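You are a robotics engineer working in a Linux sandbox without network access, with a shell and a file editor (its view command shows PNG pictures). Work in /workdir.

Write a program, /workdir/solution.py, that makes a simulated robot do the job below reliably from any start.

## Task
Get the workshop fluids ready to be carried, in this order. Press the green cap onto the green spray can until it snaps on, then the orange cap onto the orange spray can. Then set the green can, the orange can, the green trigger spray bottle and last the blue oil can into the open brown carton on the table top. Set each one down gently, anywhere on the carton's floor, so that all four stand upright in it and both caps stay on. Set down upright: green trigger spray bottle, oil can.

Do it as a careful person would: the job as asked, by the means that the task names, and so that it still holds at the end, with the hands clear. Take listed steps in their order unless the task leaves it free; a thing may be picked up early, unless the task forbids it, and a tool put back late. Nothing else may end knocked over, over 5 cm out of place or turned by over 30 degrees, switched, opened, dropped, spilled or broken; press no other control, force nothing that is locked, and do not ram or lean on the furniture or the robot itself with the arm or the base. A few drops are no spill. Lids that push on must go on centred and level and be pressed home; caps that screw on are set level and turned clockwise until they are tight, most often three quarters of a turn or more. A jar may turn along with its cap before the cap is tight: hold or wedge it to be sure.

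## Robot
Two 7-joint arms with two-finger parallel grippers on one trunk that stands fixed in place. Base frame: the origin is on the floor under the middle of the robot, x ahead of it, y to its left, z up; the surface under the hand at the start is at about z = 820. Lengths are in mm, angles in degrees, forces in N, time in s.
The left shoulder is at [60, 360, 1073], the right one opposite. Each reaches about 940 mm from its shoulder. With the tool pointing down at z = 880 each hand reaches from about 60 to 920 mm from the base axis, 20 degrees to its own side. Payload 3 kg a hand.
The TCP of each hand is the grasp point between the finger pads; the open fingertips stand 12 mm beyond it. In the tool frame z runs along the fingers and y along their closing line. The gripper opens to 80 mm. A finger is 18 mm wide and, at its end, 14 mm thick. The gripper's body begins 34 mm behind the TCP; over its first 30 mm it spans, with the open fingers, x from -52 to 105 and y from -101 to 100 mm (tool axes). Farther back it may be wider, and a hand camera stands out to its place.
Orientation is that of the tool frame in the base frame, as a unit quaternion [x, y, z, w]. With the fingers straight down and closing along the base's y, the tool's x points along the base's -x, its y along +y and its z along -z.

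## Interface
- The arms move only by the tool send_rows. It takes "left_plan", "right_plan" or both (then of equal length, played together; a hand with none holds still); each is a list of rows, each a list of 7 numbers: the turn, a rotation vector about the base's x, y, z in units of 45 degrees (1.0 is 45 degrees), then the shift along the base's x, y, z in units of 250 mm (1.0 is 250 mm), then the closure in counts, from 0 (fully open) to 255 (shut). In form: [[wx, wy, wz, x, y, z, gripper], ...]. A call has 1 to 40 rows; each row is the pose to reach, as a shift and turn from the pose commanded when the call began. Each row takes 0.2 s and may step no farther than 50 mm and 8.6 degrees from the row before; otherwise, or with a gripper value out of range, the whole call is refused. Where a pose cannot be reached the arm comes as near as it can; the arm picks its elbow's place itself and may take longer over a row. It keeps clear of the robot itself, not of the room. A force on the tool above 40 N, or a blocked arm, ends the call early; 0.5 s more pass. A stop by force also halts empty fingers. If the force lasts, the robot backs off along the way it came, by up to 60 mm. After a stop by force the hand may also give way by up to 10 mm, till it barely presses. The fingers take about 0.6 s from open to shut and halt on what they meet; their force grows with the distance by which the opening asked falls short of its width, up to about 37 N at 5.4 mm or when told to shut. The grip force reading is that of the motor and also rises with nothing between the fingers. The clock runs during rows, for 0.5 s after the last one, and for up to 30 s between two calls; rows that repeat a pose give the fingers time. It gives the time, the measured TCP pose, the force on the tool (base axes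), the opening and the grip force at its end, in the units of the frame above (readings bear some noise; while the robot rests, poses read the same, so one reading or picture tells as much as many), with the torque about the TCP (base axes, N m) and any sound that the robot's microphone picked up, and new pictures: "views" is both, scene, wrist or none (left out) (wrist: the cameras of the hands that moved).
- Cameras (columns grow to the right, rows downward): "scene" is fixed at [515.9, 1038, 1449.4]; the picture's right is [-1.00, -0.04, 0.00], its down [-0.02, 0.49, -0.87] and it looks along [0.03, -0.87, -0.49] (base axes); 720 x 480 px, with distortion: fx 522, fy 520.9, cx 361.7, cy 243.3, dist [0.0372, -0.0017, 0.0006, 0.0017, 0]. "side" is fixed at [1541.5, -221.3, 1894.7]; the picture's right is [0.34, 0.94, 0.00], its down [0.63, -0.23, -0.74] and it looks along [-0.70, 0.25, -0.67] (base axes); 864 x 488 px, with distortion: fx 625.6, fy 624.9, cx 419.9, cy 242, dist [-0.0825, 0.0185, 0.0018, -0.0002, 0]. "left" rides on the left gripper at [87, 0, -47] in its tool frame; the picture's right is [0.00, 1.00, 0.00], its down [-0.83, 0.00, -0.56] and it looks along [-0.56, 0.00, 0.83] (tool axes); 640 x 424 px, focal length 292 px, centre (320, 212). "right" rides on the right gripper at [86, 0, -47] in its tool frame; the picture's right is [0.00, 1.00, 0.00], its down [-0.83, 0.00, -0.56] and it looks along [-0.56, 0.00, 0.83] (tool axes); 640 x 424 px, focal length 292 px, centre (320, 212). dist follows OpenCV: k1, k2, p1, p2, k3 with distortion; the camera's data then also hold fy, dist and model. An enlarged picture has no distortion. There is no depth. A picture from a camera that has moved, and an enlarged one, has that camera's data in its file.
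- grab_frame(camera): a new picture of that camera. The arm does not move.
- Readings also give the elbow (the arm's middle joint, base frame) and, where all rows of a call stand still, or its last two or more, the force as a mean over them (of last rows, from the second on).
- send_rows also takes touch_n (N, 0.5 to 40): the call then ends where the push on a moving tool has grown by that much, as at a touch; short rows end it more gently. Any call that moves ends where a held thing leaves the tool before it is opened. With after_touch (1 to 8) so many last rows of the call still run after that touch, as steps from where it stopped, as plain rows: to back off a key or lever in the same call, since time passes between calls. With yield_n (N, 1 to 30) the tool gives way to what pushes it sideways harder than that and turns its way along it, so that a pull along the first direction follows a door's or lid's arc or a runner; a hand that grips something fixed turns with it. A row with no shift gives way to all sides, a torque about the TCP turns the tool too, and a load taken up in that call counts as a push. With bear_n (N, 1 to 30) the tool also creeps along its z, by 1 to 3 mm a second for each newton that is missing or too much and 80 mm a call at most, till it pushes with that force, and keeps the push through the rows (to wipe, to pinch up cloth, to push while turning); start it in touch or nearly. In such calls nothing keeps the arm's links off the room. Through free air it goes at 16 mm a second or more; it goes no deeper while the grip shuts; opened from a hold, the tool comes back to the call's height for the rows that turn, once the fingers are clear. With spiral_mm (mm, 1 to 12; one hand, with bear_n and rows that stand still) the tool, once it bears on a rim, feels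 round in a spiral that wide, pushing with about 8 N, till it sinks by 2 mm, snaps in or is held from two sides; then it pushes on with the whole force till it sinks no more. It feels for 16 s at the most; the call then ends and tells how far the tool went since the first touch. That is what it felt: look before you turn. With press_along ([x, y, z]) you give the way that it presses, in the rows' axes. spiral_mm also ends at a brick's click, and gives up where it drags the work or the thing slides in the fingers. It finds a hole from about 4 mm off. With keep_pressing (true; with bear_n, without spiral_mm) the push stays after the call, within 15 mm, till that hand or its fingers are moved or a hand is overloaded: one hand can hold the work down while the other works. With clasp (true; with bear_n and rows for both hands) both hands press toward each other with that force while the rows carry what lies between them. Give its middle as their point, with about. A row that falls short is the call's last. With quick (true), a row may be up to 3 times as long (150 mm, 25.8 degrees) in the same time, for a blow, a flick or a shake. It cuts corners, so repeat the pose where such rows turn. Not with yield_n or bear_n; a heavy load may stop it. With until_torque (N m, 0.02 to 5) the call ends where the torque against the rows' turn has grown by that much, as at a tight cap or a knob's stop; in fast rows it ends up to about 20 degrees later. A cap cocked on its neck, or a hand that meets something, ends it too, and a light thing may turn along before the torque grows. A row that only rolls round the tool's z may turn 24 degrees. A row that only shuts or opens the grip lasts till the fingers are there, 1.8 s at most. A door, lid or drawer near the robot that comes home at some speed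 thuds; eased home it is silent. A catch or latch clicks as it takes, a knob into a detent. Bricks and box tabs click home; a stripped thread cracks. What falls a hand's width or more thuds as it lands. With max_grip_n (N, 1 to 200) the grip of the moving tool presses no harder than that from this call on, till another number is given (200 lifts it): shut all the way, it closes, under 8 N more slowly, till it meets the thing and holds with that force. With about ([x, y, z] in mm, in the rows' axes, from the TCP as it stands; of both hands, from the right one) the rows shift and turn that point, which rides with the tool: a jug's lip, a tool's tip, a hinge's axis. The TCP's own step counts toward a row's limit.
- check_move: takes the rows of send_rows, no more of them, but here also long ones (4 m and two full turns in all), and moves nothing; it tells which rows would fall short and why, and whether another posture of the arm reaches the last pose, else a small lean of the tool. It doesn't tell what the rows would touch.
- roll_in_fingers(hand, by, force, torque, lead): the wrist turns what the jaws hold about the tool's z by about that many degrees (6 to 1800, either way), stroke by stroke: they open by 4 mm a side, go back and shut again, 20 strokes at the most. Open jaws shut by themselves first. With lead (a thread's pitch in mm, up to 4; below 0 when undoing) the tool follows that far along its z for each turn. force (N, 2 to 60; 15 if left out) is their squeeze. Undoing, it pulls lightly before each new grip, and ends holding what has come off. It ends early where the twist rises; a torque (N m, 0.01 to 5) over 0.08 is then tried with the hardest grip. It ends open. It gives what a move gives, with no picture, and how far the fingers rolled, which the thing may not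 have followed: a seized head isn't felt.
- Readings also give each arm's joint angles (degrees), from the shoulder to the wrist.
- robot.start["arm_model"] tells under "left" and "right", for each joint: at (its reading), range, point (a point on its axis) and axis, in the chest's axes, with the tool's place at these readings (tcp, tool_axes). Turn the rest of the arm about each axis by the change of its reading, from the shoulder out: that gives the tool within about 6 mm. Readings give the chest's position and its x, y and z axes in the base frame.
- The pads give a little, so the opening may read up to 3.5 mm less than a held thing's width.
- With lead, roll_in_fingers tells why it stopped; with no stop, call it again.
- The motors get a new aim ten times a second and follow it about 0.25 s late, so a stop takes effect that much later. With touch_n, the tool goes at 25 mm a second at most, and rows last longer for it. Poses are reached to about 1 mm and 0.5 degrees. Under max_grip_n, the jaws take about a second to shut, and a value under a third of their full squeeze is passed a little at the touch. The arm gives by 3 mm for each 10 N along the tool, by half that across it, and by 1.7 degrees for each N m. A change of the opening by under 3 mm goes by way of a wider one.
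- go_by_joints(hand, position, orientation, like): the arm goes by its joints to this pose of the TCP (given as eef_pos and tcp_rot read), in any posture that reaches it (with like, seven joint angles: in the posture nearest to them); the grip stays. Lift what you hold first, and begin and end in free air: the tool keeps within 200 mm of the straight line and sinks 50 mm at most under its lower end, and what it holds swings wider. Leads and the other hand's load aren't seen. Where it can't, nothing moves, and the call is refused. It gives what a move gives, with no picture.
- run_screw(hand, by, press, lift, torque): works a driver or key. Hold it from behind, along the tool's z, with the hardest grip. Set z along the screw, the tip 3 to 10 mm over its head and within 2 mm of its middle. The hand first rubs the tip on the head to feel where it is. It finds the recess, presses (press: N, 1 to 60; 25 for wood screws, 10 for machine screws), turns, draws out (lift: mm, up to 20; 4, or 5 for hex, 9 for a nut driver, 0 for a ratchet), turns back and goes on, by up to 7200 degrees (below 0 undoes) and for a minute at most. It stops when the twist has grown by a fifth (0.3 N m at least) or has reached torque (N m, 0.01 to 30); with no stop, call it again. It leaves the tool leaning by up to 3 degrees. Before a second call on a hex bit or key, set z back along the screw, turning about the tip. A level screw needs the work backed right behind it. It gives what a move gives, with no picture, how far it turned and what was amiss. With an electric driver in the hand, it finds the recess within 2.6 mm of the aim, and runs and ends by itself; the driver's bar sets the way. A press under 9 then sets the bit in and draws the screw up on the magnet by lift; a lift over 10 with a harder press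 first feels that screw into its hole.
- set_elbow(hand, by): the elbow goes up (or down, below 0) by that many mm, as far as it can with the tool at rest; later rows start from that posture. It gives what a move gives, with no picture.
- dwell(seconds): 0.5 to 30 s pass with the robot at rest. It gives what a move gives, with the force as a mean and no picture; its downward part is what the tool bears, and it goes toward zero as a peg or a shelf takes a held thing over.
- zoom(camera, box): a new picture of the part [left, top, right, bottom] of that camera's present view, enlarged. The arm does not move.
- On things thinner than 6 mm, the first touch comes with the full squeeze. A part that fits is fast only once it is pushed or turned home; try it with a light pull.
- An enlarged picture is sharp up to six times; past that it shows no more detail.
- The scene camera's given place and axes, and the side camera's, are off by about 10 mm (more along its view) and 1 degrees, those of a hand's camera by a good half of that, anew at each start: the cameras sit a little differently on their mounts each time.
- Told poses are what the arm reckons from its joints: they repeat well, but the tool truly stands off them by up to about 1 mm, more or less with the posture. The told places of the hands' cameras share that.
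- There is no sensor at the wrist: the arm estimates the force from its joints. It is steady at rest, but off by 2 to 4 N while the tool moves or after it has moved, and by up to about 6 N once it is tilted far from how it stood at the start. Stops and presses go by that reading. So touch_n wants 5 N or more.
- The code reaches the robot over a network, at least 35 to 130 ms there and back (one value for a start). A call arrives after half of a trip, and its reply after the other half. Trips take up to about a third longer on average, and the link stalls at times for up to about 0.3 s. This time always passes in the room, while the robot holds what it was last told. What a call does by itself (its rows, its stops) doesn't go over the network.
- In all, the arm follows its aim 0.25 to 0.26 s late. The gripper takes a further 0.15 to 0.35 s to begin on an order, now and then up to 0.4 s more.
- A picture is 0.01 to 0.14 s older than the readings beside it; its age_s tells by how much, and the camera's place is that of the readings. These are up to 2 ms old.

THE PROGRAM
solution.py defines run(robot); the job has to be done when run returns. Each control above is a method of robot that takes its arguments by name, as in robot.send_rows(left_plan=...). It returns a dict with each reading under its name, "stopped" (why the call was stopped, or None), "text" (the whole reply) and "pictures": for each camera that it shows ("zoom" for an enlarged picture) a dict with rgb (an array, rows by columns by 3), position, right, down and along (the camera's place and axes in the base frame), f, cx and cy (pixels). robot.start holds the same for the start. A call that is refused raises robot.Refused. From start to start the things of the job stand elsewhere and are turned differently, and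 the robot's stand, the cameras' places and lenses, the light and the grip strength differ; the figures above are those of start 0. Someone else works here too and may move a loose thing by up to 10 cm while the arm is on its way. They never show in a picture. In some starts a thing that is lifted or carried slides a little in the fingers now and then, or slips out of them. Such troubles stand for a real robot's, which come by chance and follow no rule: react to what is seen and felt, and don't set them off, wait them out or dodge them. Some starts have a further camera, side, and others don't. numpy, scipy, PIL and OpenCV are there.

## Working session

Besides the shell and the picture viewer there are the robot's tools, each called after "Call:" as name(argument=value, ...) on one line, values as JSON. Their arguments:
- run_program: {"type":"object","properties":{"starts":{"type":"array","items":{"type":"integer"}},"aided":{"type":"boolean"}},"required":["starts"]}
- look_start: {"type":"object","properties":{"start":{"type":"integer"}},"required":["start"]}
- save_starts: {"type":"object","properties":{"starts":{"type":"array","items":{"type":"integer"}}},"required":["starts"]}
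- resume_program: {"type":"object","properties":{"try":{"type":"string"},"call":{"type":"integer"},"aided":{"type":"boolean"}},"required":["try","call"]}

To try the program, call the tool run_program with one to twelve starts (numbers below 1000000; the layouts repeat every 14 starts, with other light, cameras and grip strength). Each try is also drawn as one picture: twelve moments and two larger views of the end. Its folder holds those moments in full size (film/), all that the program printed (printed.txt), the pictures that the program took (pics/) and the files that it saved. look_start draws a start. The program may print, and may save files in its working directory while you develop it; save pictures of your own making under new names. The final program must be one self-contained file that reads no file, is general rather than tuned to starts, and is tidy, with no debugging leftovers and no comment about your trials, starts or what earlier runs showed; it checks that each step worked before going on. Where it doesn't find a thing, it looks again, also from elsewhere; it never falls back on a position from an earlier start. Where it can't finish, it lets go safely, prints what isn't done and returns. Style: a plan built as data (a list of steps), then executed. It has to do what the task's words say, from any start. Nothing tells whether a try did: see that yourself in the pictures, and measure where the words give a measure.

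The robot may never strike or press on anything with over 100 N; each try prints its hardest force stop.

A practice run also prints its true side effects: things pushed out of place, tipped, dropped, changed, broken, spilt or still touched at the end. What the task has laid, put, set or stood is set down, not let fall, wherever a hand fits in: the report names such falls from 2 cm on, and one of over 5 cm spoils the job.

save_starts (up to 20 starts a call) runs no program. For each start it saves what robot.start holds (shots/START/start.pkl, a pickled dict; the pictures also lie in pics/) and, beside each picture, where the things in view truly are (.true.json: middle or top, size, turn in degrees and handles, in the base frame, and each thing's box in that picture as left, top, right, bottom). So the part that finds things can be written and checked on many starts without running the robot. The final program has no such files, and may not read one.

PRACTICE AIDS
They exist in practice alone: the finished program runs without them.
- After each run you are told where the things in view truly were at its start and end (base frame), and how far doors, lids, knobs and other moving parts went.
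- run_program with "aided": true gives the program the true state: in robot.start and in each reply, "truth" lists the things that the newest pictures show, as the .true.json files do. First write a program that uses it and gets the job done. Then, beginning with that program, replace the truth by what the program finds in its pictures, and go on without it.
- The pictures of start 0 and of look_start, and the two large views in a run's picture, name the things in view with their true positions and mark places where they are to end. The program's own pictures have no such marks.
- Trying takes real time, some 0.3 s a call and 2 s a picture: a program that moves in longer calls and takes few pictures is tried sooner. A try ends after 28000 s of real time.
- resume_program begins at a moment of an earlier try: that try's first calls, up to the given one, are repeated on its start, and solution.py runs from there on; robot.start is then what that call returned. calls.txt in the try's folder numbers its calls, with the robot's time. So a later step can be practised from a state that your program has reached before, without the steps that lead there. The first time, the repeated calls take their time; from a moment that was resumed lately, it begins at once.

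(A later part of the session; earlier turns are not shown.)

View /workdir/runs/019_start56/film.png

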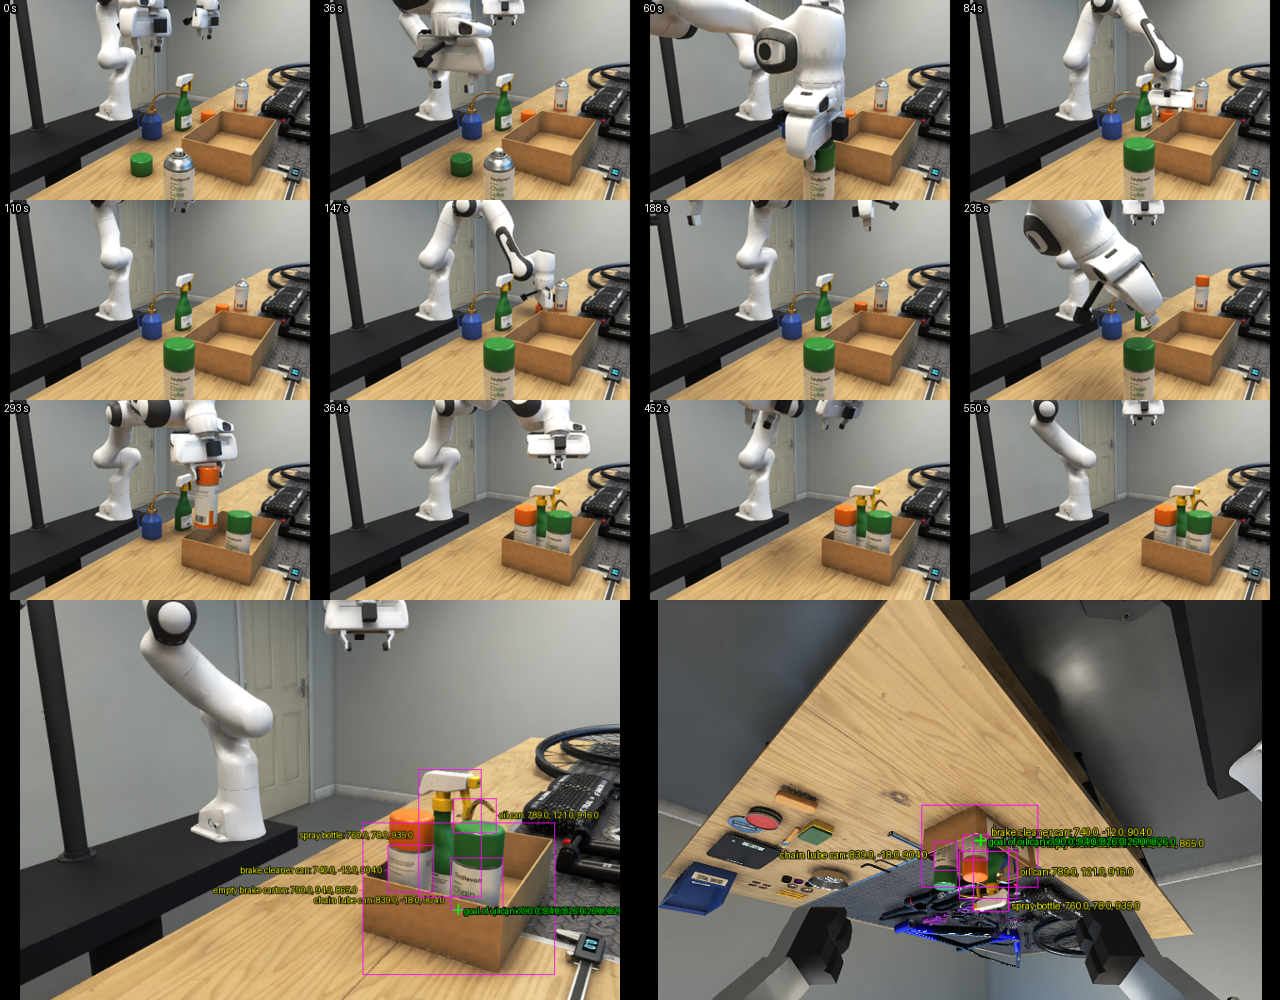

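```bash
cd /workdir; ls; ls parts dev; wc -l parts/*; cat parts/p1* parts/p2* parts/p3*
```

```text
dev
parts
pics
runs
shots
solution.py
start0
dev:
aided_job.py
base.py
build.sh
cache
cal0.py
data.py
e1.py
e2.py
e3.py
e4.py
e5.py
e6.py
e7.py
ed.py
exp.py
exps.txt
lib.py
m1.png
m2.png
meas.py
meas2.py
mont.py
o1.txt
o2.txt
parts_v1
parts_v2
rp.py
showlog.py
spy.py
sum.py
t1.py
t10.py
t11.py
t12.py
t13.py
t14.py
t15.py
t16.py
t17.py
t18.py
t19.py
t2.py
t20.py
t21.py
t22.py
t23.py
t3.py
t4.py
t5.py
t6.py
t7.py
t8.py
t9.py
tk.py
tp.py
truth.py

parts:
p1_shapes.py
p2_things.py
p3_arm.py
p4_plan.py
p5_camera.py
p6_find.py
p7_motion.py
p8_scene.py
p9_job.py
  131 parts/p1_shapes.py
  235 parts/p2_things.py
   84 parts/p3_arm.py
  295 parts/p4_plan.py
  243 parts/p5_camera.py
  218 parts/p6_find.py
   97 parts/p7_motion.py
  121 parts/p8_scene.py
  285 parts/p9_job.py
 1709 total
"""Caps two spray cans and packs them, a spray bottle and an oil can into a carton.

The hand cameras survey the bench and calibrate themselves on it. Every thing is found by
fitting a small 3D model to the pictures, and is looked at again just before it is touched.
Lengths are in mm, angles in degrees. A tool pose is (x, y, z, yaw, lean): with yaw and lean 0
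the fingers point straight down and close along y; a lean swings them toward the yaw's heading.
"""
import itertools
from collections import namedtuple
from dataclasses import dataclass, field, replace
from functools import cached_property

import cv2
import numpy as np
from scipy.optimize import least_squares
from scipy.spatial import ConvexHull
from scipy.spatial.transform import Rotation

TABLE = 820.0
UP = np.array([0.0, 0.0, 1.0])
SIDES = {"left": 1, "right": -1}


class Trouble(Exception):
    """A step did not work out."""


# ---------------------------------------------------------------- geometry

def about_z(angle):
    a = np.radians(angle)
    c, s, o = np.cos(a), np.sin(a), np.zeros_like(a)
    return np.stack([c, -s, o, s, c, o, o, o, o + 1], -1).reshape(np.shape(a) + (3, 3))


def about_y(angle):
    a = np.radians(angle)
    c, s, o = np.cos(a), np.sin(a), np.zeros_like(a)
    return np.stack([c, o, s, o, o + 1, o, -s, o, c], -1).reshape(np.shape(a) + (3, 3))


def tool_axes(pose):
    pose = np.asarray(pose, float)
    return about_z(pose[..., 3]) @ about_y(180 - pose[..., 4])


def wrap(angle):
    return (angle + 180) % 360 - 180


def unit(v):
    return v / np.maximum(np.linalg.norm(v, axis=-1, keepdims=True), 1e-9)


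CORNERS = np.array(list(itertools.product((-1, 1), repeat=3)))
BALL = unit(np.array([point for point in itertools.product((-1, 0, 1), repeat=3) if any(point)]))


def dot(a, b):
    return (a * b).sum(-1)


def ramp(value, zero, one):
    return np.clip((value - zero) / (one - zero), 0, 1)


def raised(pose, by):
    return np.asarray(pose, float) + [0, 0, by, 0, 0]


def sampled(waypoints, mm, degrees):
    """Poses along straight legs, no farther apart than the given steps."""
    poses = [np.asarray(waypoints[0], float)]
    for a, b in zip(waypoints, waypoints[1:]):
        d = np.subtract(b, a)
        count = int(np.ceil(max(np.linalg.norm(d[:3]) / mm, np.linalg.norm(d[3:]) / degrees, 1)))
        poses += [a + d * k / count for k in range(1, count + 1)]
    return np.array(poses)


def solid(x, y, z, corner=0.0):
    """A box given by three ranges, with its upright edges rounded."""
    ranges = np.array([x, y, z], float)
    return np.r_[ranges.mean(1), (ranges[:, 1] - ranges[:, 0]) / 2, corner]


def drum(radius, bottom, top):
    return solid((-radius, radius), (-radius, radius), (bottom, top), radius)


def solid_distance(solids, points):
    """Signed distance from points to the nearest of the solids."""
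    best = np.inf
    for cx, cy, cz, a, b, c, corner in np.float32(solids):
        x = np.abs(points[..., 0] - cx) - a + corner
        y = np.abs(points[..., 1] - cy) - b + corner
        z = np.abs(points[..., 2] - cz) - c
        flat = np.hypot(np.maximum(x, 0), np.maximum(y, 0)) + np.minimum(np.maximum(x, y), 0) - corner
        best = np.minimum(best, np.hypot(np.maximum(flat, 0), np.maximum(z, 0))
                          + np.minimum(np.maximum(flat, z), 0))
    return best


def solid_points(solids):
    """Points that fill the solids out to their surfaces."""
    points = []
    for box in solids:
        centre, half, corner = box[:3], box[3:6], box[6]
        axes = [np.linspace(-h, h, int(2 * h / step) + 2) for h, step in zip(half, (11, 11, 22))]
        grid = np.stack(np.meshgrid(*axes), -1).reshape(-1, 3)
        core = np.clip(grid[:, :2], corner - half[:2], half[:2] - corner)
        out = grid[:, :2] - core
        grid[:, :2] = core + unit(out) * np.minimum(np.linalg.norm(out, axis=1, keepdims=True), corner)
        points.append(centre + grid)
    return np.concatenate(points)


def clearance(solids, places, axes, points, enough=40.0):
    """The gap, up to `enough`, between the points and the solids in each of several poses."""
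    places, axes = np.float32(places).reshape(-1, 3), np.float32(axes).reshape(-1, 3, 3)
    points = np.float32(points)
    low = np.min([s[:3] - s[3:6] for s in solids], 0) - enough
    high = np.max([s[:3] + s[3:6] for s in solids], 0) + enough
    gaps = np.full(len(places), enough)
    for i, (place, turn) in enumerate(zip(places, axes)):
        local = (points - place) @ turn
        local = local[((local > low) & (local < high)).all(1)]
        if len(local):
            gaps[i] = min(enough, solid_distance(solids, local).min())
    return gaps

# ---------------------------------------------------------------- the things

class Part:
    """A convex piece of one colour."""

    def __init__(self, colour, points):
        self.colour, self.points = colour, np.asarray(points, float)
        self.hue = "grey" if colour == "white" else colour
        self.faces = np.unique(ConvexHull(self.points).equations.round(4), axis=0)
        self.centre = (self.points.min(0) + self.points.max(0)) / 2
        self.radius = np.linalg.norm(self.points - self.centre, axis=1).max()

    def depths(self, eye, rays):
        """How far along each unit ray from the eye the part begins; infinite where the ray misses it."""
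        depths, toward = np.full(len(rays), np.inf), self.centre - eye
        near = np.flatnonzero(dot(toward, toward) - (rays @ toward) ** 2 < self.radius ** 2)
        if len(near):
            slopes = rays[near] @ self.faces[:, :3].T
            crossings = -(self.faces @ np.r_[eye, 1]) / np.where(slopes == 0, 1e-9, slopes)
            enter = np.where(slopes < 0, crossings, 0).max(1)
            depths[near] = np.where(enter < np.where(slopes < 0, np.inf, crossings).min(1), enter, np.inf)
        return depths


# A grasp gives, for the upright thing, the height on its axis at which the fingers aim, the tool's yaw
# against the thing's (None on a round thing), the tool's lean, and how far the TCP stays short of the axis.
# On a lying thing the yaw turns the hand further, so that it can also take a cap by its two ends.
Grasp = namedtuple("Grasp", "height yaw lean short", defaults=[0])
# A mark is a place on a model where a hue or an edge is looked for.
Mark = namedtuple("Mark", "channel point weight tangent")


class Kind:
    """A model: parts and sharp lines for the eye, solids for keeping clear, and for the hand
    the width in the fingers, the grasps when it is upright and those when it has toppled."""

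    def __init__(self, parts, solids, lines=(), width=0, grasps=(), rescues=()):
        self.parts, self.solids, self.lines = parts, solids, lines
        self.width, self.grasps, self.rescues = width, grasps, rescues
        self.cloud = solid_points(solids)
        self.round = all(box[3] == box[6] for box in solids)

    @cached_property
    def marks(self):
        """Marks along the sharp lines, and in and around the parts of each hue."""
        marks = []
        for line in self.lines:
            points = sampled(np.array(line, float), 9, 1)
            marks += [Mark("edges", (a + b) / 2, 2 / len(points) / len(self.lines), unit(b - a))
                      for a, b in itertools.pairwise(points)]
        grid = np.stack(np.meshgrid(*[np.arange(-186, 240, 12.0)] * 3), -1).reshape(-1, 3)
        grid = np.random.default_rng(0).permutation(grid[(solid_distance(self.solids, grid) < 22) & (grid[:, 2] > 0)])
        for hue in HUES:
            parts = [part for part in self.parts if part.hue == hue]
            if parts:
                gap = np.min([(grid @ part.faces[:, :3].T + part.faces[:, 3]).max(1) for part in parts], 0)
                inside, around = [part.centre for part in parts] + list(grid[gap < -1.5]), grid[(gap > 8) & (gap < 20)]
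                for points, weight in ((inside[:60], 1), (around[:60], -0.7)):
                    marks += [Mark(hue, point, weight / len(points), None) for point in points]
        return marks


HUES = ("green", "orange", "blue", "yellow", "grey")
VIVID = HUES[:4]
CAP_HEIGHT, CAP_SEAT = 45.0, 130.0
CARTON_HALF = np.array([160.0, 100.0])
CARTON_HEIGHT, CARTON_WALL = 90.0, 3.0


def lathe(colour, *rings):
    """A part from rings (height, radius) or (height, radius along x, radius along y)."""
    a = np.linspace(0, 2 * np.pi, 40, endpoint=False)
    return Part(colour, np.concatenate([
        np.stack([ring[1] * np.cos(a), ring[-1] * np.sin(a), np.full_like(a, ring[0])], 1) for ring in rings]))


def slab(colour, half_width, *outline):
    """A part from its side view, a list of (x, z)."""
    return Part(colour, np.array([(x, y, z) for x, z in outline for y in (-half_width, half_width)], float))


def strip(colour, half_width, half_thickness, *line):
    """A chain of parts along a line of (x, z)."""
    parts = []
    for a, b in itertools.pairwise(np.array(line, float)):
        n = half_thickness * unit(b - a)[::-1] * [1, -1]
        parts.append(slab(colour, half_width, a + n, a - n, b + n, b - n))
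    return parts


def tube(colour, *line):
    """A chain of parts along a line of (x, z, radius)."""
    return [Part(colour, np.concatenate([[x, 0, z] + r * BALL for x, z, r in pair]))
            for pair in itertools.pairwise(line)]


def ring(height, radius):
    return [(radius * np.cos(a), radius * np.sin(a), height) for a in np.linspace(0, 2 * np.pi, 25)]


def cap_part(colour, foot):
    return lathe(colour, (foot, 32.8), (foot + 41, 31.9), (foot + 44, 30.6), (foot + 45, 28))


def both_ways(*grasps):
    """Grasps given as (height, lean, short), leaning one way and the other."""
    return [Grasp(height, None, side * lean, short)
            for height, lean, short in grasps for side in ((1, -1) if lean else (1,))]


def cap_grasps(foot):
    return both_ways(*((foot + height, lean, 0) for height, lean in ((20, 0), (23, 15), (28, 28), (30, 34), (32, 40))))


def cap_kind(colour):
    rescues = [Grasp(31, None, 32), Grasp(30, None, -58, 6)]
    rescues += both_ways((22, 90, 7), (15, 122, 6), (14, 148, 0), (22, 165, 0), (25, 180, 0))
    rescues += [Grasp(CAP_HEIGHT / 2, yaw, lean, 21) for yaw in (90, -90) for lean in (90, 115, -115)]
    return Kind([cap_part(colour, 0)], [drum(33, 0, 46)], [], 66, cap_grasps(0), rescues)


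def can_kind(colour=None):
    body, across = lathe("label", (0.5, 32.7), (126, 32.7)), [(85, 90, 7), (110, 90, 7)]
    if colour:
        return Kind([body, lathe("metal", (126, 32.1), (130, 31.8)), cap_part(colour, CAP_SEAT)],
                    [drum(33, 0, 176)], [], 66, cap_grasps(CAP_SEAT), both_ways(*across, (160, 58, 6)))
    dome = lathe("metal", (126, 32), (130, 31), (135, 28.7), (141, 25.5), (146, 20), (150, 16.5))
    return Kind([body, dome, lathe("plastic", (151, 8), (160.5, 8), (161.5, 7))],
                [drum(33, 0, 140), drum(18, 0, 162)], [ring(1, 32.5), ring(127, 32), ring(149, 16.5)],
                66, both_ways((116, 62, 6)), both_ways(*across, (116, 62, 6)))


def bottle_kind():
    parts = [lathe("green", (0, 39, 24), (5, 41, 26), (19, 41, 26)), lathe("label", (19, 41, 26), (63, 41, 26)),
             lathe("green", (63, 41, 26), (76, 41, 26), (90, 37, 24), (100, 32, 22), (133, 14, 14)),
             lathe("green", (133, 13.5), (160, 13.5)), lathe("yellow", (160, 16.5), (181, 16.5)),
             lathe("yellow", (181, 11), (192, 11)),
             slab("white", 11.5, (-46, 223.5), (-11, 222.5), (-11, 192), (-46, 202)),
             slab("white", 11.5, (-11, 222.5), (22, 221.5), (31, 214.5), (39, 183), (33, 180), (-11, 192)),
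             slab("yellow", 8, (-59, 222), (-46, 222), (-46, 206), (-59, 206)),
             *strip("yellow", 5, 4.5, (-36, 199), (-43, 172), (-41, 156))]
    grasps = [Grasp(206, yaw, side * lean) for yaw, side in ((0, -1), (180, 1)) for lean in (0, -12, 15, 30, 42)]
    solids = [solid((-42, 42), (-27, 27), (0, 115), 20), solid((-59, 40), (-15, 15), (0, 225))]
    return Kind(parts, solids, [], 25, grasps, both_ways((140, 88, 2)))


def oil_can_kind():
    parts = [lathe("blue", (0, 37), (3, 38.5), (68, 38.5), (97, 17)), lathe("brass", (97, 19.5), (110, 19.5), (115, 9)),
             lathe("brass", (115, 8.5), (131, 8.5)),
             *tube("brass", (-4, 133, 4.3), (-11, 147, 4.3), (-20, 159, 4.1), (-30, 168.5, 4), (-42, 176, 3.8),
                   (-56, 181, 3.6), (-78, 183.5, 3.2), (-100, 184, 2.7), (-121, 182, 2.2)),
             *strip("metal", 6.2, 0.8, (9, 128), (27, 132), (45, 128), (60, 121)),
             *strip("blue", 6, 1, (19, 107), (45, 104), (58, 99), (63, 85), (63, 35), (55, 25), (39, 18))]
    solids = [drum(39, 0, 85), drum(24, 0, 115), solid((-10, 65), (-8, 8), (0, 134)),
              solid((-45, 0), (-5, 5), (130, 180)), solid((-123, -40), (-5, 5), (170, 187))]
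    grasps = [Grasp(131, yaw, side * lean) for yaw, side in ((0, -1), (180, 1)) for lean in (30, 38)]
    return Kind(parts, solids, [[(-60, 0, 183), (-120, 0, 183)]], 17, grasps)


def carton_kind():
    (a, b), t, height = CARTON_HALF, CARTON_WALL, (0, CARTON_HEIGHT)
    walls = [solid((-a, a), (b - t, b), height), solid((-a, a), (-b, t - b), height),
             solid((a - t, a), (-b, b), height), solid((-a, t - a), (-b, b), height)]
    rim = [(x * (a - t / 2), y * (b - t / 2), CARTON_HEIGHT) for x, y in ((1, 1), (-1, 1), (-1, -1), (1, -1), (1, 1))]
    return Kind([Part("brown", wall[:3] + wall[3:6] * CORNERS) for wall in walls], walls, [rim])


CAPS = {"green can": "green cap", "orange can": "orange cap"}
BARE_CAN = can_kind()
CAPPED = {"green can": can_kind("green"), "orange can": can_kind("orange")}
KINDS = {"carton": carton_kind(), "spray bottle": bottle_kind(), "oil can": oil_can_kind(),
         "green can": BARE_CAN, "orange can": BARE_CAN,
         "green cap": cap_kind("green"), "orange cap": cap_kind("orange")}


@dataclass
class Thing:
    """A thing with the middle of its foot at `place`."""
    name: str
    kind: Kind = field(repr=False)
    place: np.ndarray
    axes: np.ndarray = field(repr=False)

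    @property
    def yaw(self):
        return np.degrees(np.arctan2(self.axes[1, 0] - self.axes[0, 1], self.axes[0, 0] + self.axes[1, 1]))

    @property
    def tilt(self):
        return np.degrees(np.arccos(np.clip(self.axes[2, 2], -1, 1)))

    @property
    def is_upright(self):
        return self.tilt < 45

    @property
    def middle(self):
        return self.to_base(self.kind.cloud.mean(0))

    @property
    def bottom(self):
        return self.to_base(self.kind.cloud)[:, 2].min()

    @property
    def is_round(self):
        return bool(self.kind.round and abs(self.axes[2, 2]) > 0.99)

    def moved(self, step):
        """The thing after a shift and a turn (a rotation vector) about its middle."""
        turn = Rotation.from_rotvec(step[3:], degrees=True).as_matrix()
        return replace(self, place=self.middle + step[:3] + turn @ (self.place - self.middle), axes=turn @ self.axes)

    def seen_from(self, place, axes):
        return replace(self, place=(self.place - place) @ axes, axes=axes.T @ self.axes)

    def to_base(self, points):
        return self.place + points @ self.axes.T

    def to_local(self, points):
        return (points - self.place) @ self.axes

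    def obstacle(self):
        """Points that fill the thing and the space under it, which a hand from above cannot enter."""
        points = (self.to_base(self.kind.cloud)[None] - np.arange(0, 200, 22)[:, None, None] * UP).reshape(-1, 3)
        points = points[points[:, 2] > TABLE]
        return points[np.unique(np.floor(points / (5, 5, 20)), axis=0, return_index=True)[1]]


def obstacles(things):
    return np.concatenate([thing.obstacle() for thing in things] + [np.empty((0, 3))])


def in_carton(place, carton):
    return bool((np.abs(carton.to_local(place)[:2]) < CARTON_HALF - 15).all())

# ---------------------------------------------------------------- the arms

# Balls that cover the wrist and the forearm, which bows out to one side: the share of the way
# from the wrist to the elbow, and the offset to that side.
FOREARM = [(0, 15), (0, 85), (0.2, 30), (0.2, 75), (0.4, 40), (0.6, 0)]
FOREARM_RADIUS = 70.0


def hand_solids(opening):
    """The fingers, the gripper's body, its camera and the wrist, in the tool frame."""
    half = opening / 2
    solids = [solid((-24, 24), (-102, 102), (-62, -34), 12), solid((-31, 31), (-103, 103), (-112, -62), 15),
              solid((-53, 110), (-19, 19), (-100, -43)), solid((-44, 44), (-104, 104), (-152, -108), 35),
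              drum(48, -260, -150)]
    for side in (1, -1):
        solids.append(solid((-10, 10), sorted((side * half, side * (half + 16))), (-12, 12)))
        solids.append(solid((-11, 11), sorted((side * half, side * (half + 27))), (-34, -12)))
    return solids


class Kinematics:
    """Judges tool poses by the posture that one arm needs for them, with its elbow up."""

    def __init__(self, start, hand):
        model = start["arm_model"][hand]
        point, axis = np.array(model["point"]), np.array(model["axis"])
        self.side = SIDES[hand]
        self.shoulder = start["chest position"] + point[1] @ np.array(start["chest axes"])
        self.upper = np.linalg.norm(point[3] - point[1])
        self.fore = np.linalg.norm(point[4] - point[3])
        self.skew = np.arccos(abs(dot(unit(point[4] - point[3]), axis[4])))
        self.offset = np.linalg.norm(np.cross(model["tcp"] - point[5], axis[6]))
        self.length = abs(dot(model["tcp"] - point[5], axis[6]))
        self.roll_range = model["range"][6]

    def heading(self, place):
        d = np.asarray(place)[..., :2] - self.shoulder[:2]
        return np.degrees(np.arctan2(d[..., 1], d[..., 0]))

    def posture(self, poses):
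        """Balls that cover the wrist and forearm, the arm's stretch and the three wrist angles."""
        poses = np.asarray(poses, float)
        axes = tool_axes(poses)
        along = axes[..., 2]
        flange = poses[..., :3] - self.length * along
        forearm = unit((flange - self.shoulder) * [1, 1, 0])
        for _ in range(6):
            out = unit(forearm - dot(forearm, along)[..., None] * along)
            wrist = flange - self.offset * out
            span = wrist - self.shoulder
            stretch = np.linalg.norm(span, axis=-1)
            ahead = unit(span * [1, 1, 0])
            cosine = (stretch ** 2 + self.fore ** 2 - self.upper ** 2) / (2 * stretch * self.fore)
            slope = (np.arcsin(span[..., 2] / stretch) - np.arccos(np.clip(cosine, -1, 1)))[..., None]
            elbow = wrist - self.fore * (ahead * np.cos(slope) + UP * np.sin(slope))
            forearm = ahead * np.cos(slope - self.skew) + UP * np.sin(slope - self.skew)
        bend = np.degrees(np.arccos(np.clip(dot(forearm, along), -1, 1)))
        hinge = unit(np.cross(forearm, along))
        twist = np.degrees(np.arccos(np.clip(dot(hinge, np.cross(UP, ahead)), -1, 1)))
        rough = poses[..., 3] - self.heading(poses)
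        exact = np.degrees(np.arctan2(-dot(out, axes[..., 1]), -dot(out, axes[..., 0])))
        balls = np.stack([wrist + share * (elbow - wrist) - bulge * self.side * hinge
                          for share, bulge in FOREARM], -2)
        return balls, stretch, twist, bend, self.side * (rough + wrap(exact - rough))

    def strain(self, poses):
        """0 for a comfortable pose, growing toward the arm's limits and infinite beyond them."""
        _, stretch, twist, bend, roll = self.posture(poses)
        room = np.stack([(self.upper + self.fore - 5 - stretch) / 60, (stretch - 265) / 80,
                         (bend - 14) / 25, (160 - bend) / 25, (110 - twist) / 50,
                         (roll - self.roll_range[0] - 10) / 30, (self.roll_range[1] - 10 - roll) / 30])
        used = np.clip(1 - room, 0, 1)
        return np.where((room > 0).all(0), (used ** 2 + 3 * used ** 16).sum(0), np.inf)

    def clearance(self, poses, opening, points):
        """The gap between the points and the hand, wrist and forearm in each pose."""
        poses = np.reshape(poses, (-1, 5))
        gaps = clearance(hand_solids(opening), poses[:, :3], tool_axes(poses), points)
        balls = self.posture(poses)[0]
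        gaps = np.minimum(gaps, balls[..., 2].min(1) - FOREARM_RADIUS - TABLE)
        for i, j in np.argwhere(balls[..., 2] < np.max(points[:, 2], initial=0) + 110):
            gaps[i] = min(gaps[i], np.linalg.norm(points - balls[i, j], axis=1).min() - FOREARM_RADIUS)
        return gaps
```

```bash
cd /workdir; cat parts/p4*
```

```text
# ---------------------------------------------------------------- motion planning

Option = namedtuple("Option", "cost hand grasp pose")
Stage = namedtuple("Stage", "options cells height clashes")
NO_OPTION = Option(np.inf, None, None, None)

OPEN = 80.0
HOVER = 85.0
CARRY = CARTON_HEIGHT + 28
LEAST_GAP = 6.0
WALL_GAP = 15.0
CROSSING = 260.0    # how far a hand may go over to the other arm's side
CLASH = 100.0
YAW_STEPS = np.arange(0, 360, 15)
HAND_CLOUD = solid_points(hand_solids(OPEN))


def crowding(gap):
    """The cost of a gap: nothing when it is wide, infinite when it is too narrow."""
    return np.where(gap >= LEAST_GAP, 3 * (np.maximum(30 - gap, 0) / 24) ** 2, np.inf)


def carried(load, poses):
    """The place and axes at each tool pose of a load, which is a thing given in the tool frame."""
    axes = tool_axes(poses)
    return poses[..., :3] + axes @ load.place, axes @ load.axes


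def carried_to(load, pose):
    return Thing(load.name, load.kind, *carried(load, np.asarray(pose, float)))


def by_its_ends(load):
    return abs(load.axes[1, 2]) > 0.7


def upright_grasp(load):
    """The grasp in which the load stands upright."""
    lean = 90 if by_its_ends(load) else np.degrees(np.arctan2(-load.axes[0, 2], -load.axes[2, 2]))
    upright = carried_to(load, [0, 0, 0, 0, lean])
    return Grasp(-upright.place[2], None if load.kind.round else -upright.yaw, lean)


def pose_over(load, foot, yaw, tilt=0):
    """The tool pose with this yaw that rests the load at this place, upright or with this tilt."""
    lean = upright_grasp(load).lean
    pose = np.array([0, 0, 0, yaw, lean - np.copysign(tilt, lean)])
    there = carried_to(load, pose)
    pose[:3] = foot - [*there.place[:2], there.bottom if tilt else there.place[2]]
    return pose


def grip_poses(thing, grasp):
    """The tool poses that take a resting thing in this grasp, with the closing line level."""
    if thing.is_round:
        yaws = np.arange(0, 360, 5)
    elif thing.is_upright:
        yaws = [thing.yaw + grasp.yaw]
    else:
        yaws = [np.degrees(np.arctan2(thing.axes[1, 2], thing.axes[0, 2])) + 180 * (grasp.lean < 0) + (grasp.yaw or 0)]
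    lean = grasp.lean - np.copysign(thing.tilt, grasp.lean)
    poses = np.array([(*thing.to_base(grasp.height * UP), yaw, lean) for yaw in yaws])
    poses[:, :3] -= grasp.short * tool_axes(poses)[..., 2]
    return poses


def past_the_cap(pose):
    """A pose above that of a press, from which the camera sees the can past the held cap."""
    return raised(pose, HOVER) + [*(about_z(pose[3]) @ [max(20 - pose[4], 0), 0, 0]), 0, 0]


def hand_points(pose):
    return pose[:3] + HAND_CLOUD @ tool_axes(pose).T


def standing_at(thing, option):
    """The thing as it stands when the tool is at this option's pose."""
    return replace(thing, place=option.pose[:3] - option.grasp.height * UP,
                   axes=about_z(option.pose[3] - (option.grasp.yaw or 0)))


class FloorPlan:
    """Maps over the carton's floor that give the distance to the nearest of some points."""
    CELL = 4.0
    HALF = CARTON_HALF + 70

    def __init__(self, carton):
        self.carton = carton
        self.shape = tuple(np.int32(2 * self.HALF / self.CELL) + 1)

    def cells(self, points):
        return np.int32(np.round((self.carton.to_local(points)[..., :2] + self.HALF) / self.CELL))

    def distances(self, points):
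        cells = self.cells(points)
        free = np.ones(self.shape, np.uint8)
        free[tuple(cells[((cells >= 0) & (cells < self.shape)).all(1)].T)] = 0
        return np.minimum(cv2.distanceTransform(free, cv2.DIST_L2, 5) * self.CELL, 99)


class Planner:
    """Chooses grasps, places in the carton and routes that the arms reach and that touch nothing."""

    def __init__(self, start):
        self.arms = {hand: Kinematics(start, hand) for hand in SIDES}
        self.bare_places = []
        self.setbacks = []    # poses on the way to which something went wrong

    def reachable(self, hand, poses, lift):
        """Those of these poses, alike in height and lean, that can be reached straight from above, with their costs."""
        arm = self.arms[hand]
        if hand_points(poses[0])[:, 2].min() < TABLE + LEAST_GAP:
            return poses[:0], []
        poses = np.concatenate([np.c_[poses[:, :3], wrap(poses[:, 3]) + winding, poses[:, 4]] for winding in (-360, 0, 360)])
        costs = arm.strain(poses) + arm.strain(raised(poses, lift)) + np.abs(poses[:, 4]) / 60
        crossing = np.maximum(-arm.side * poses[:, 1], 0)
        costs += np.abs(poses[:, 3] - arm.heading(poses)) / 500 + np.where(crossing < CROSSING, crossing / 300, np.inf)
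        for setback in self.setbacks:
            costs += 2 * (np.abs(poses - setback) < [25, 25, 25, 25, 10]).all(1)
        return poses[np.isfinite(costs)], costs[np.isfinite(costs)]

    def reaches(self, hand, grasp, poses, points, lift):
        """Options for those of these poses that the hand can come to, the best first."""
        poses, costs = self.reachable(hand, poses, lift)
        if not len(poses):
            return []
        costs = costs + crowding(self.arms[hand].clearance(poses, OPEN, points))
        return [Option(costs[i], hand, grasp, poses[i]) for i in np.argsort(costs) if np.isfinite(costs[i])]

    def picks(self, thing, points):
        """The best option for each hand and grasp that can take the thing."""
        grasps = thing.kind.grasps if thing.is_upright else thing.kind.rescues
        found = (self.reaches(hand, grasp, grip_poses(thing, grasp), points, CARRY)
                 for hand in SIDES for grasp in grasps if grasp.yaw is None or not thing.is_round)
        return [options[0] for options in found if options]

    def press(self, hand, grasp, can, points):
        """The best option for pressing a cap that is held in this grasp onto the can, or None."""
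        arm, best = self.arms[hand], NO_OPTION
        for option in self.reaches(hand, grasp, raised(grip_poses(can, grasp), CAP_SEAT), points, HOVER):
            view = past_the_cap(option.pose)
            cost = option.cost + arm.strain(view) / 2
            if cost < best.cost - 0.05 and arm.clearance(view, 66, points)[0] > 1.5 * LEAST_GAP:
                best = option._replace(cost=cost)
        return best if best.hand else None

    def rest(self, hand, load, others):
        """The best option for setting a load on the bench, as nearly upright as the grasp allows."""
        arm, points, grasp, options = self.arms[hand], obstacles(others), upright_grasp(load), []
        tilt = 90 * int((abs(grasp.lean) + 25) // 90) if load.name in CAPS.values() else 0
        poses = np.array([pose_over(load, 0 * UP, yaw, tilt) for yaw in YAW_STEPS])
        for place in self.bare_places:
            nearness = 3 * ramp(np.linalg.norm((points - place)[:, :2], axis=1).min(initial=999), 220, 40)
            options += [Option(cost + nearness + tilt, hand, grasp, pose)
                        for pose, cost in zip(*self.reachable(hand, poses + [*place, 0, 0], HOVER))]
        best = NO_OPTION
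        for option in sorted(options, key=lambda option: option.cost)[:150]:
            if option.cost < best.cost - 0.3:
                there = carried_to(load, option.pose)
                cost = option.cost + crowding(min(arm.clearance(option.pose, OPEN, points)[0],
                                                  clearance(load.kind.solids, there.place, there.axes, points)[0]))
                if cost < best.cost and tilt:
                    cost += min((pick.cost for pick in self.picks(there, points) if abs(pick.grasp.lean) < tilt - 25),
                                default=np.inf) / 2
                if cost < best.cost:
                    best = option._replace(cost=cost)
        return best if best.hand else None

    def clearing_picks(self, thing, others):
        """Options for taking a thing so that the same hand can then rest it on the bench, the best first."""
        options = []
        for pick in self.picks(thing, obstacles(others)):
            if rest := self.rest(pick.hand, thing.seen_from(pick.pose[:3], tool_axes(pick.pose)), others):
                options.append(pick._replace(cost=pick.cost + rest.cost))
        return sorted(options, key=lambda option: option.cost)

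    def cap_picks(self, cap, can, others):
        """Options for taking a cap so that the same hand can then press it on, the best first."""
        options, around_can = [], obstacles(others)
        for pick in self.picks(cap, obstacles(others + [can])):
            if press := self.press(pick.hand, pick.grasp, can, around_can):
                options.append(pick._replace(cost=pick.cost + press.cost + abs(pick.grasp.lean) / 40))
        return sorted(options, key=lambda option: option.cost)

    def spots(self, thing, picks, carton, standing):
        """The best option for each place and turn in which the thing can be stood in the carton."""
        room = CARTON_HALF - CARTON_WALL
        cloud = thing.kind.cloud
        grid = np.array(list(itertools.product(np.linspace(0, 1, 9), np.linspace(0, 1, 3))))
        feet = {}
        for turn in YAW_STEPS:
            turned = (cloud @ about_z(turn if thing.kind.grasps[0].yaw is not None else 0).T)
            low = turned[turned[:, 2] < CARTON_HEIGHT + 10, :2]
            first, last = WALL_GAP - room - low.min(0), room - WALL_GAP - low.max(0)
            spots = first + grid * (last - first)
            feet[turn] = carton.to_base(np.c_[spots, np.full(len(spots), CARTON_WALL)])
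        options = []
        for pick in picks:
            grasp = pick.grasp
            poses = np.array([(*foot + grasp.height * UP, carton.yaw + turn + (grasp.yaw or 0), grasp.lean)
                              for turn in YAW_STEPS for foot in feet[turn]])
            options += [Option(pick.cost + cost, pick.hand, grasp, pose)
                        for pose, cost in zip(*self.reachable(pick.hand, poses, CARRY))]

        contents, everything = obstacles(standing), obstacles(standing + [carton])
        best, squeeze = {}, {}
        for option in sorted(options, key=lambda option: option.cost):
            there = standing_at(thing, option)
            key = (*there.place.round(), 0 if option.grasp.yaw is None else round(there.yaw - carton.yaw) % 360)
            if key not in squeeze:
                overhang = (np.abs(carton.to_local(there.to_base(cloud))[:, :2]) - room).max()
                gap = clearance(thing.kind.solids, there.place, there.axes, contents)[0]
                squeeze[key] = float(crowding(gap - 2)) + max(overhang, 0) / 25
            cost, to_beat = option.cost + squeeze[key], best[key].cost if key in best else np.inf
            if cost < to_beat - 0.1:
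                cost += crowding(self.arms[option.hand].clearance(option.pose, OPEN, everything)[0])
                if cost < to_beat:
                    best[key] = option._replace(cost=cost)
        return list(best.values())

    def layouts(self, things, picks, carton, standing):
        """Options for the first of these things that leave room for the later ones, the best first.

        A later thing claims the room that it and the hand need at its spot and where it is taken from.
        A beam search chooses spots for all, so that the earlier things stand clear of those claims.
        """
        plan, stages = FloorPlan(carton), []
        for thing, its_picks in zip(things, picks):
            options = sorted(self.spots(thing, its_picks, carton, standing), key=lambda option: option.cost)
            if not options:
                if not stages:
                    return []
                continue
            placed = [standing_at(thing, option) for option in options]
            clashes = [np.empty((len(stage.options), len(options)), np.float32) for stage in stages]
            top = TABLE + 10 + max((stage.height for stage in stages), default=0)
            at_pick = {pick[1:3]: hand_points(pick.pose) for pick in its_picks}
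            for i, (there, option) in enumerate(zip(placed, options) if stages else ()):
                points = np.concatenate([there.to_base(thing.kind.cloud), hand_points(option.pose),
                                         at_pick[option[1:3]]])
                distances = plan.distances(points[points[:, 2] < top])
                for stage, clash in zip(stages, clashes):
                    clash[:, i] = np.minimum(crowding(distances[stage.cells].min(1) - 4), CLASH)
            for stage, clash in zip(stages, clashes):
                stage.clashes.append(clash)
            outline = cv2.convexHull(np.float32(thing.kind.cloud[:, :2]))[:, 0]
            outline = np.concatenate([np.c_[k * outline, np.zeros(len(outline))] for k in (1, 0.5)])
            cells = np.clip([plan.cells(there.to_base(outline)) for there in placed], 0, np.array(plan.shape) - 1)
            stages.append(Stage(options, (cells[..., 0], cells[..., 1]), thing.kind.cloud[:, 2].max(), []))

        beam = [(0.0, None, [np.float32([option.cost for option in stage.options]) for stage in stages])]
        for stage in stages:
            grown = []
            for total, first, (costs, *later) in beam:
                bounds = total + costs + sum((rest + clash).min(1) for rest, clash in zip(later, stage.clashes))
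                for i in np.argsort(bounds)[:40 if first is None else 12]:
                    grown.append((bounds[i], total + costs[i], first or stage.options[i],
                                  [rest + clash[i] for rest, clash in zip(later, stage.clashes)]))
            beam = [branch[1:] for branch in sorted(grown, key=lambda branch: branch[0])[:300]]
        return list({id(first): first for _, first, _ in beam}.values())

    def route(self, hand, start, goal, load, points):
        """Waypoints up from the start, across and down to the goal, or None if there is no free way."""
        arm = self.arms[hand]
        floor = TABLE + CARRY + max([25] + [pose[2] - carried_to(load, pose).bottom for pose in (start, goal) if load])

        def gaps(poses):
            gap = arm.clearance(poses, load.kind.width if load else OPEN, points)
            if load:
                gap = np.minimum(gap, clearance(load.kind.solids, *carried(load, poses), points))
            return gap

        across = np.cross(UP, unit((goal[:3] - start[:3]) * [1, 1, 0]))
        inward = unit((arm.shoulder - (start[:3] + goal[:3]) / 2) * [1, 1, 0])
        detours = [0 * across] + [k * across for k in (70, -70, 150, -150)] + [k * inward for k in (90, 200)]
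        routes = []
        for up, down, detour, crest, pivot in itertools.product(
                (0, 45, 95, 145), (0, 45, 95, 145), detours, (0, 70, 145), (False, True)):
            first, last = raised(start, max(floor + up - start[2], 0)), raised(goal, max(floor + down - goal[2], 0))
            via = (first + last) / 2 + [*detour, 0, 0]
            via[2] = max(via[2], floor + crest)
            middle = [np.r_[via[:3], first[3:]], np.r_[via[:3], last[3:]]] if pivot else [via]
            way = np.array([start, first, *middle, last, goal])
            length = np.linalg.norm(np.diff(way[:, :3], axis=0), axis=1).sum()
            routes.append((length + 0.5 * way[:, 2].max() + 0.3 * np.linalg.norm(detour) + 120 * pivot, way))
        routes = {way.round().tobytes(): way for _, way in sorted(routes, key=lambda route: route[0])}.values()
        for wanted in (24, 12, LEAST_GAP):
            for way in routes:
                poses = sampled(way[1:-1], 22, 9)
                between = np.linalg.norm(poses[:, None] - [start, goal], axis=2).min(1) > 25
                if np.isfinite(arm.strain(poses[between])).all() and all(
                        gaps(poses[k::4]).min(initial=99) >= wanted for k in (2, 0, 1, 3)):
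                    return list(way[1:])
        return None
```

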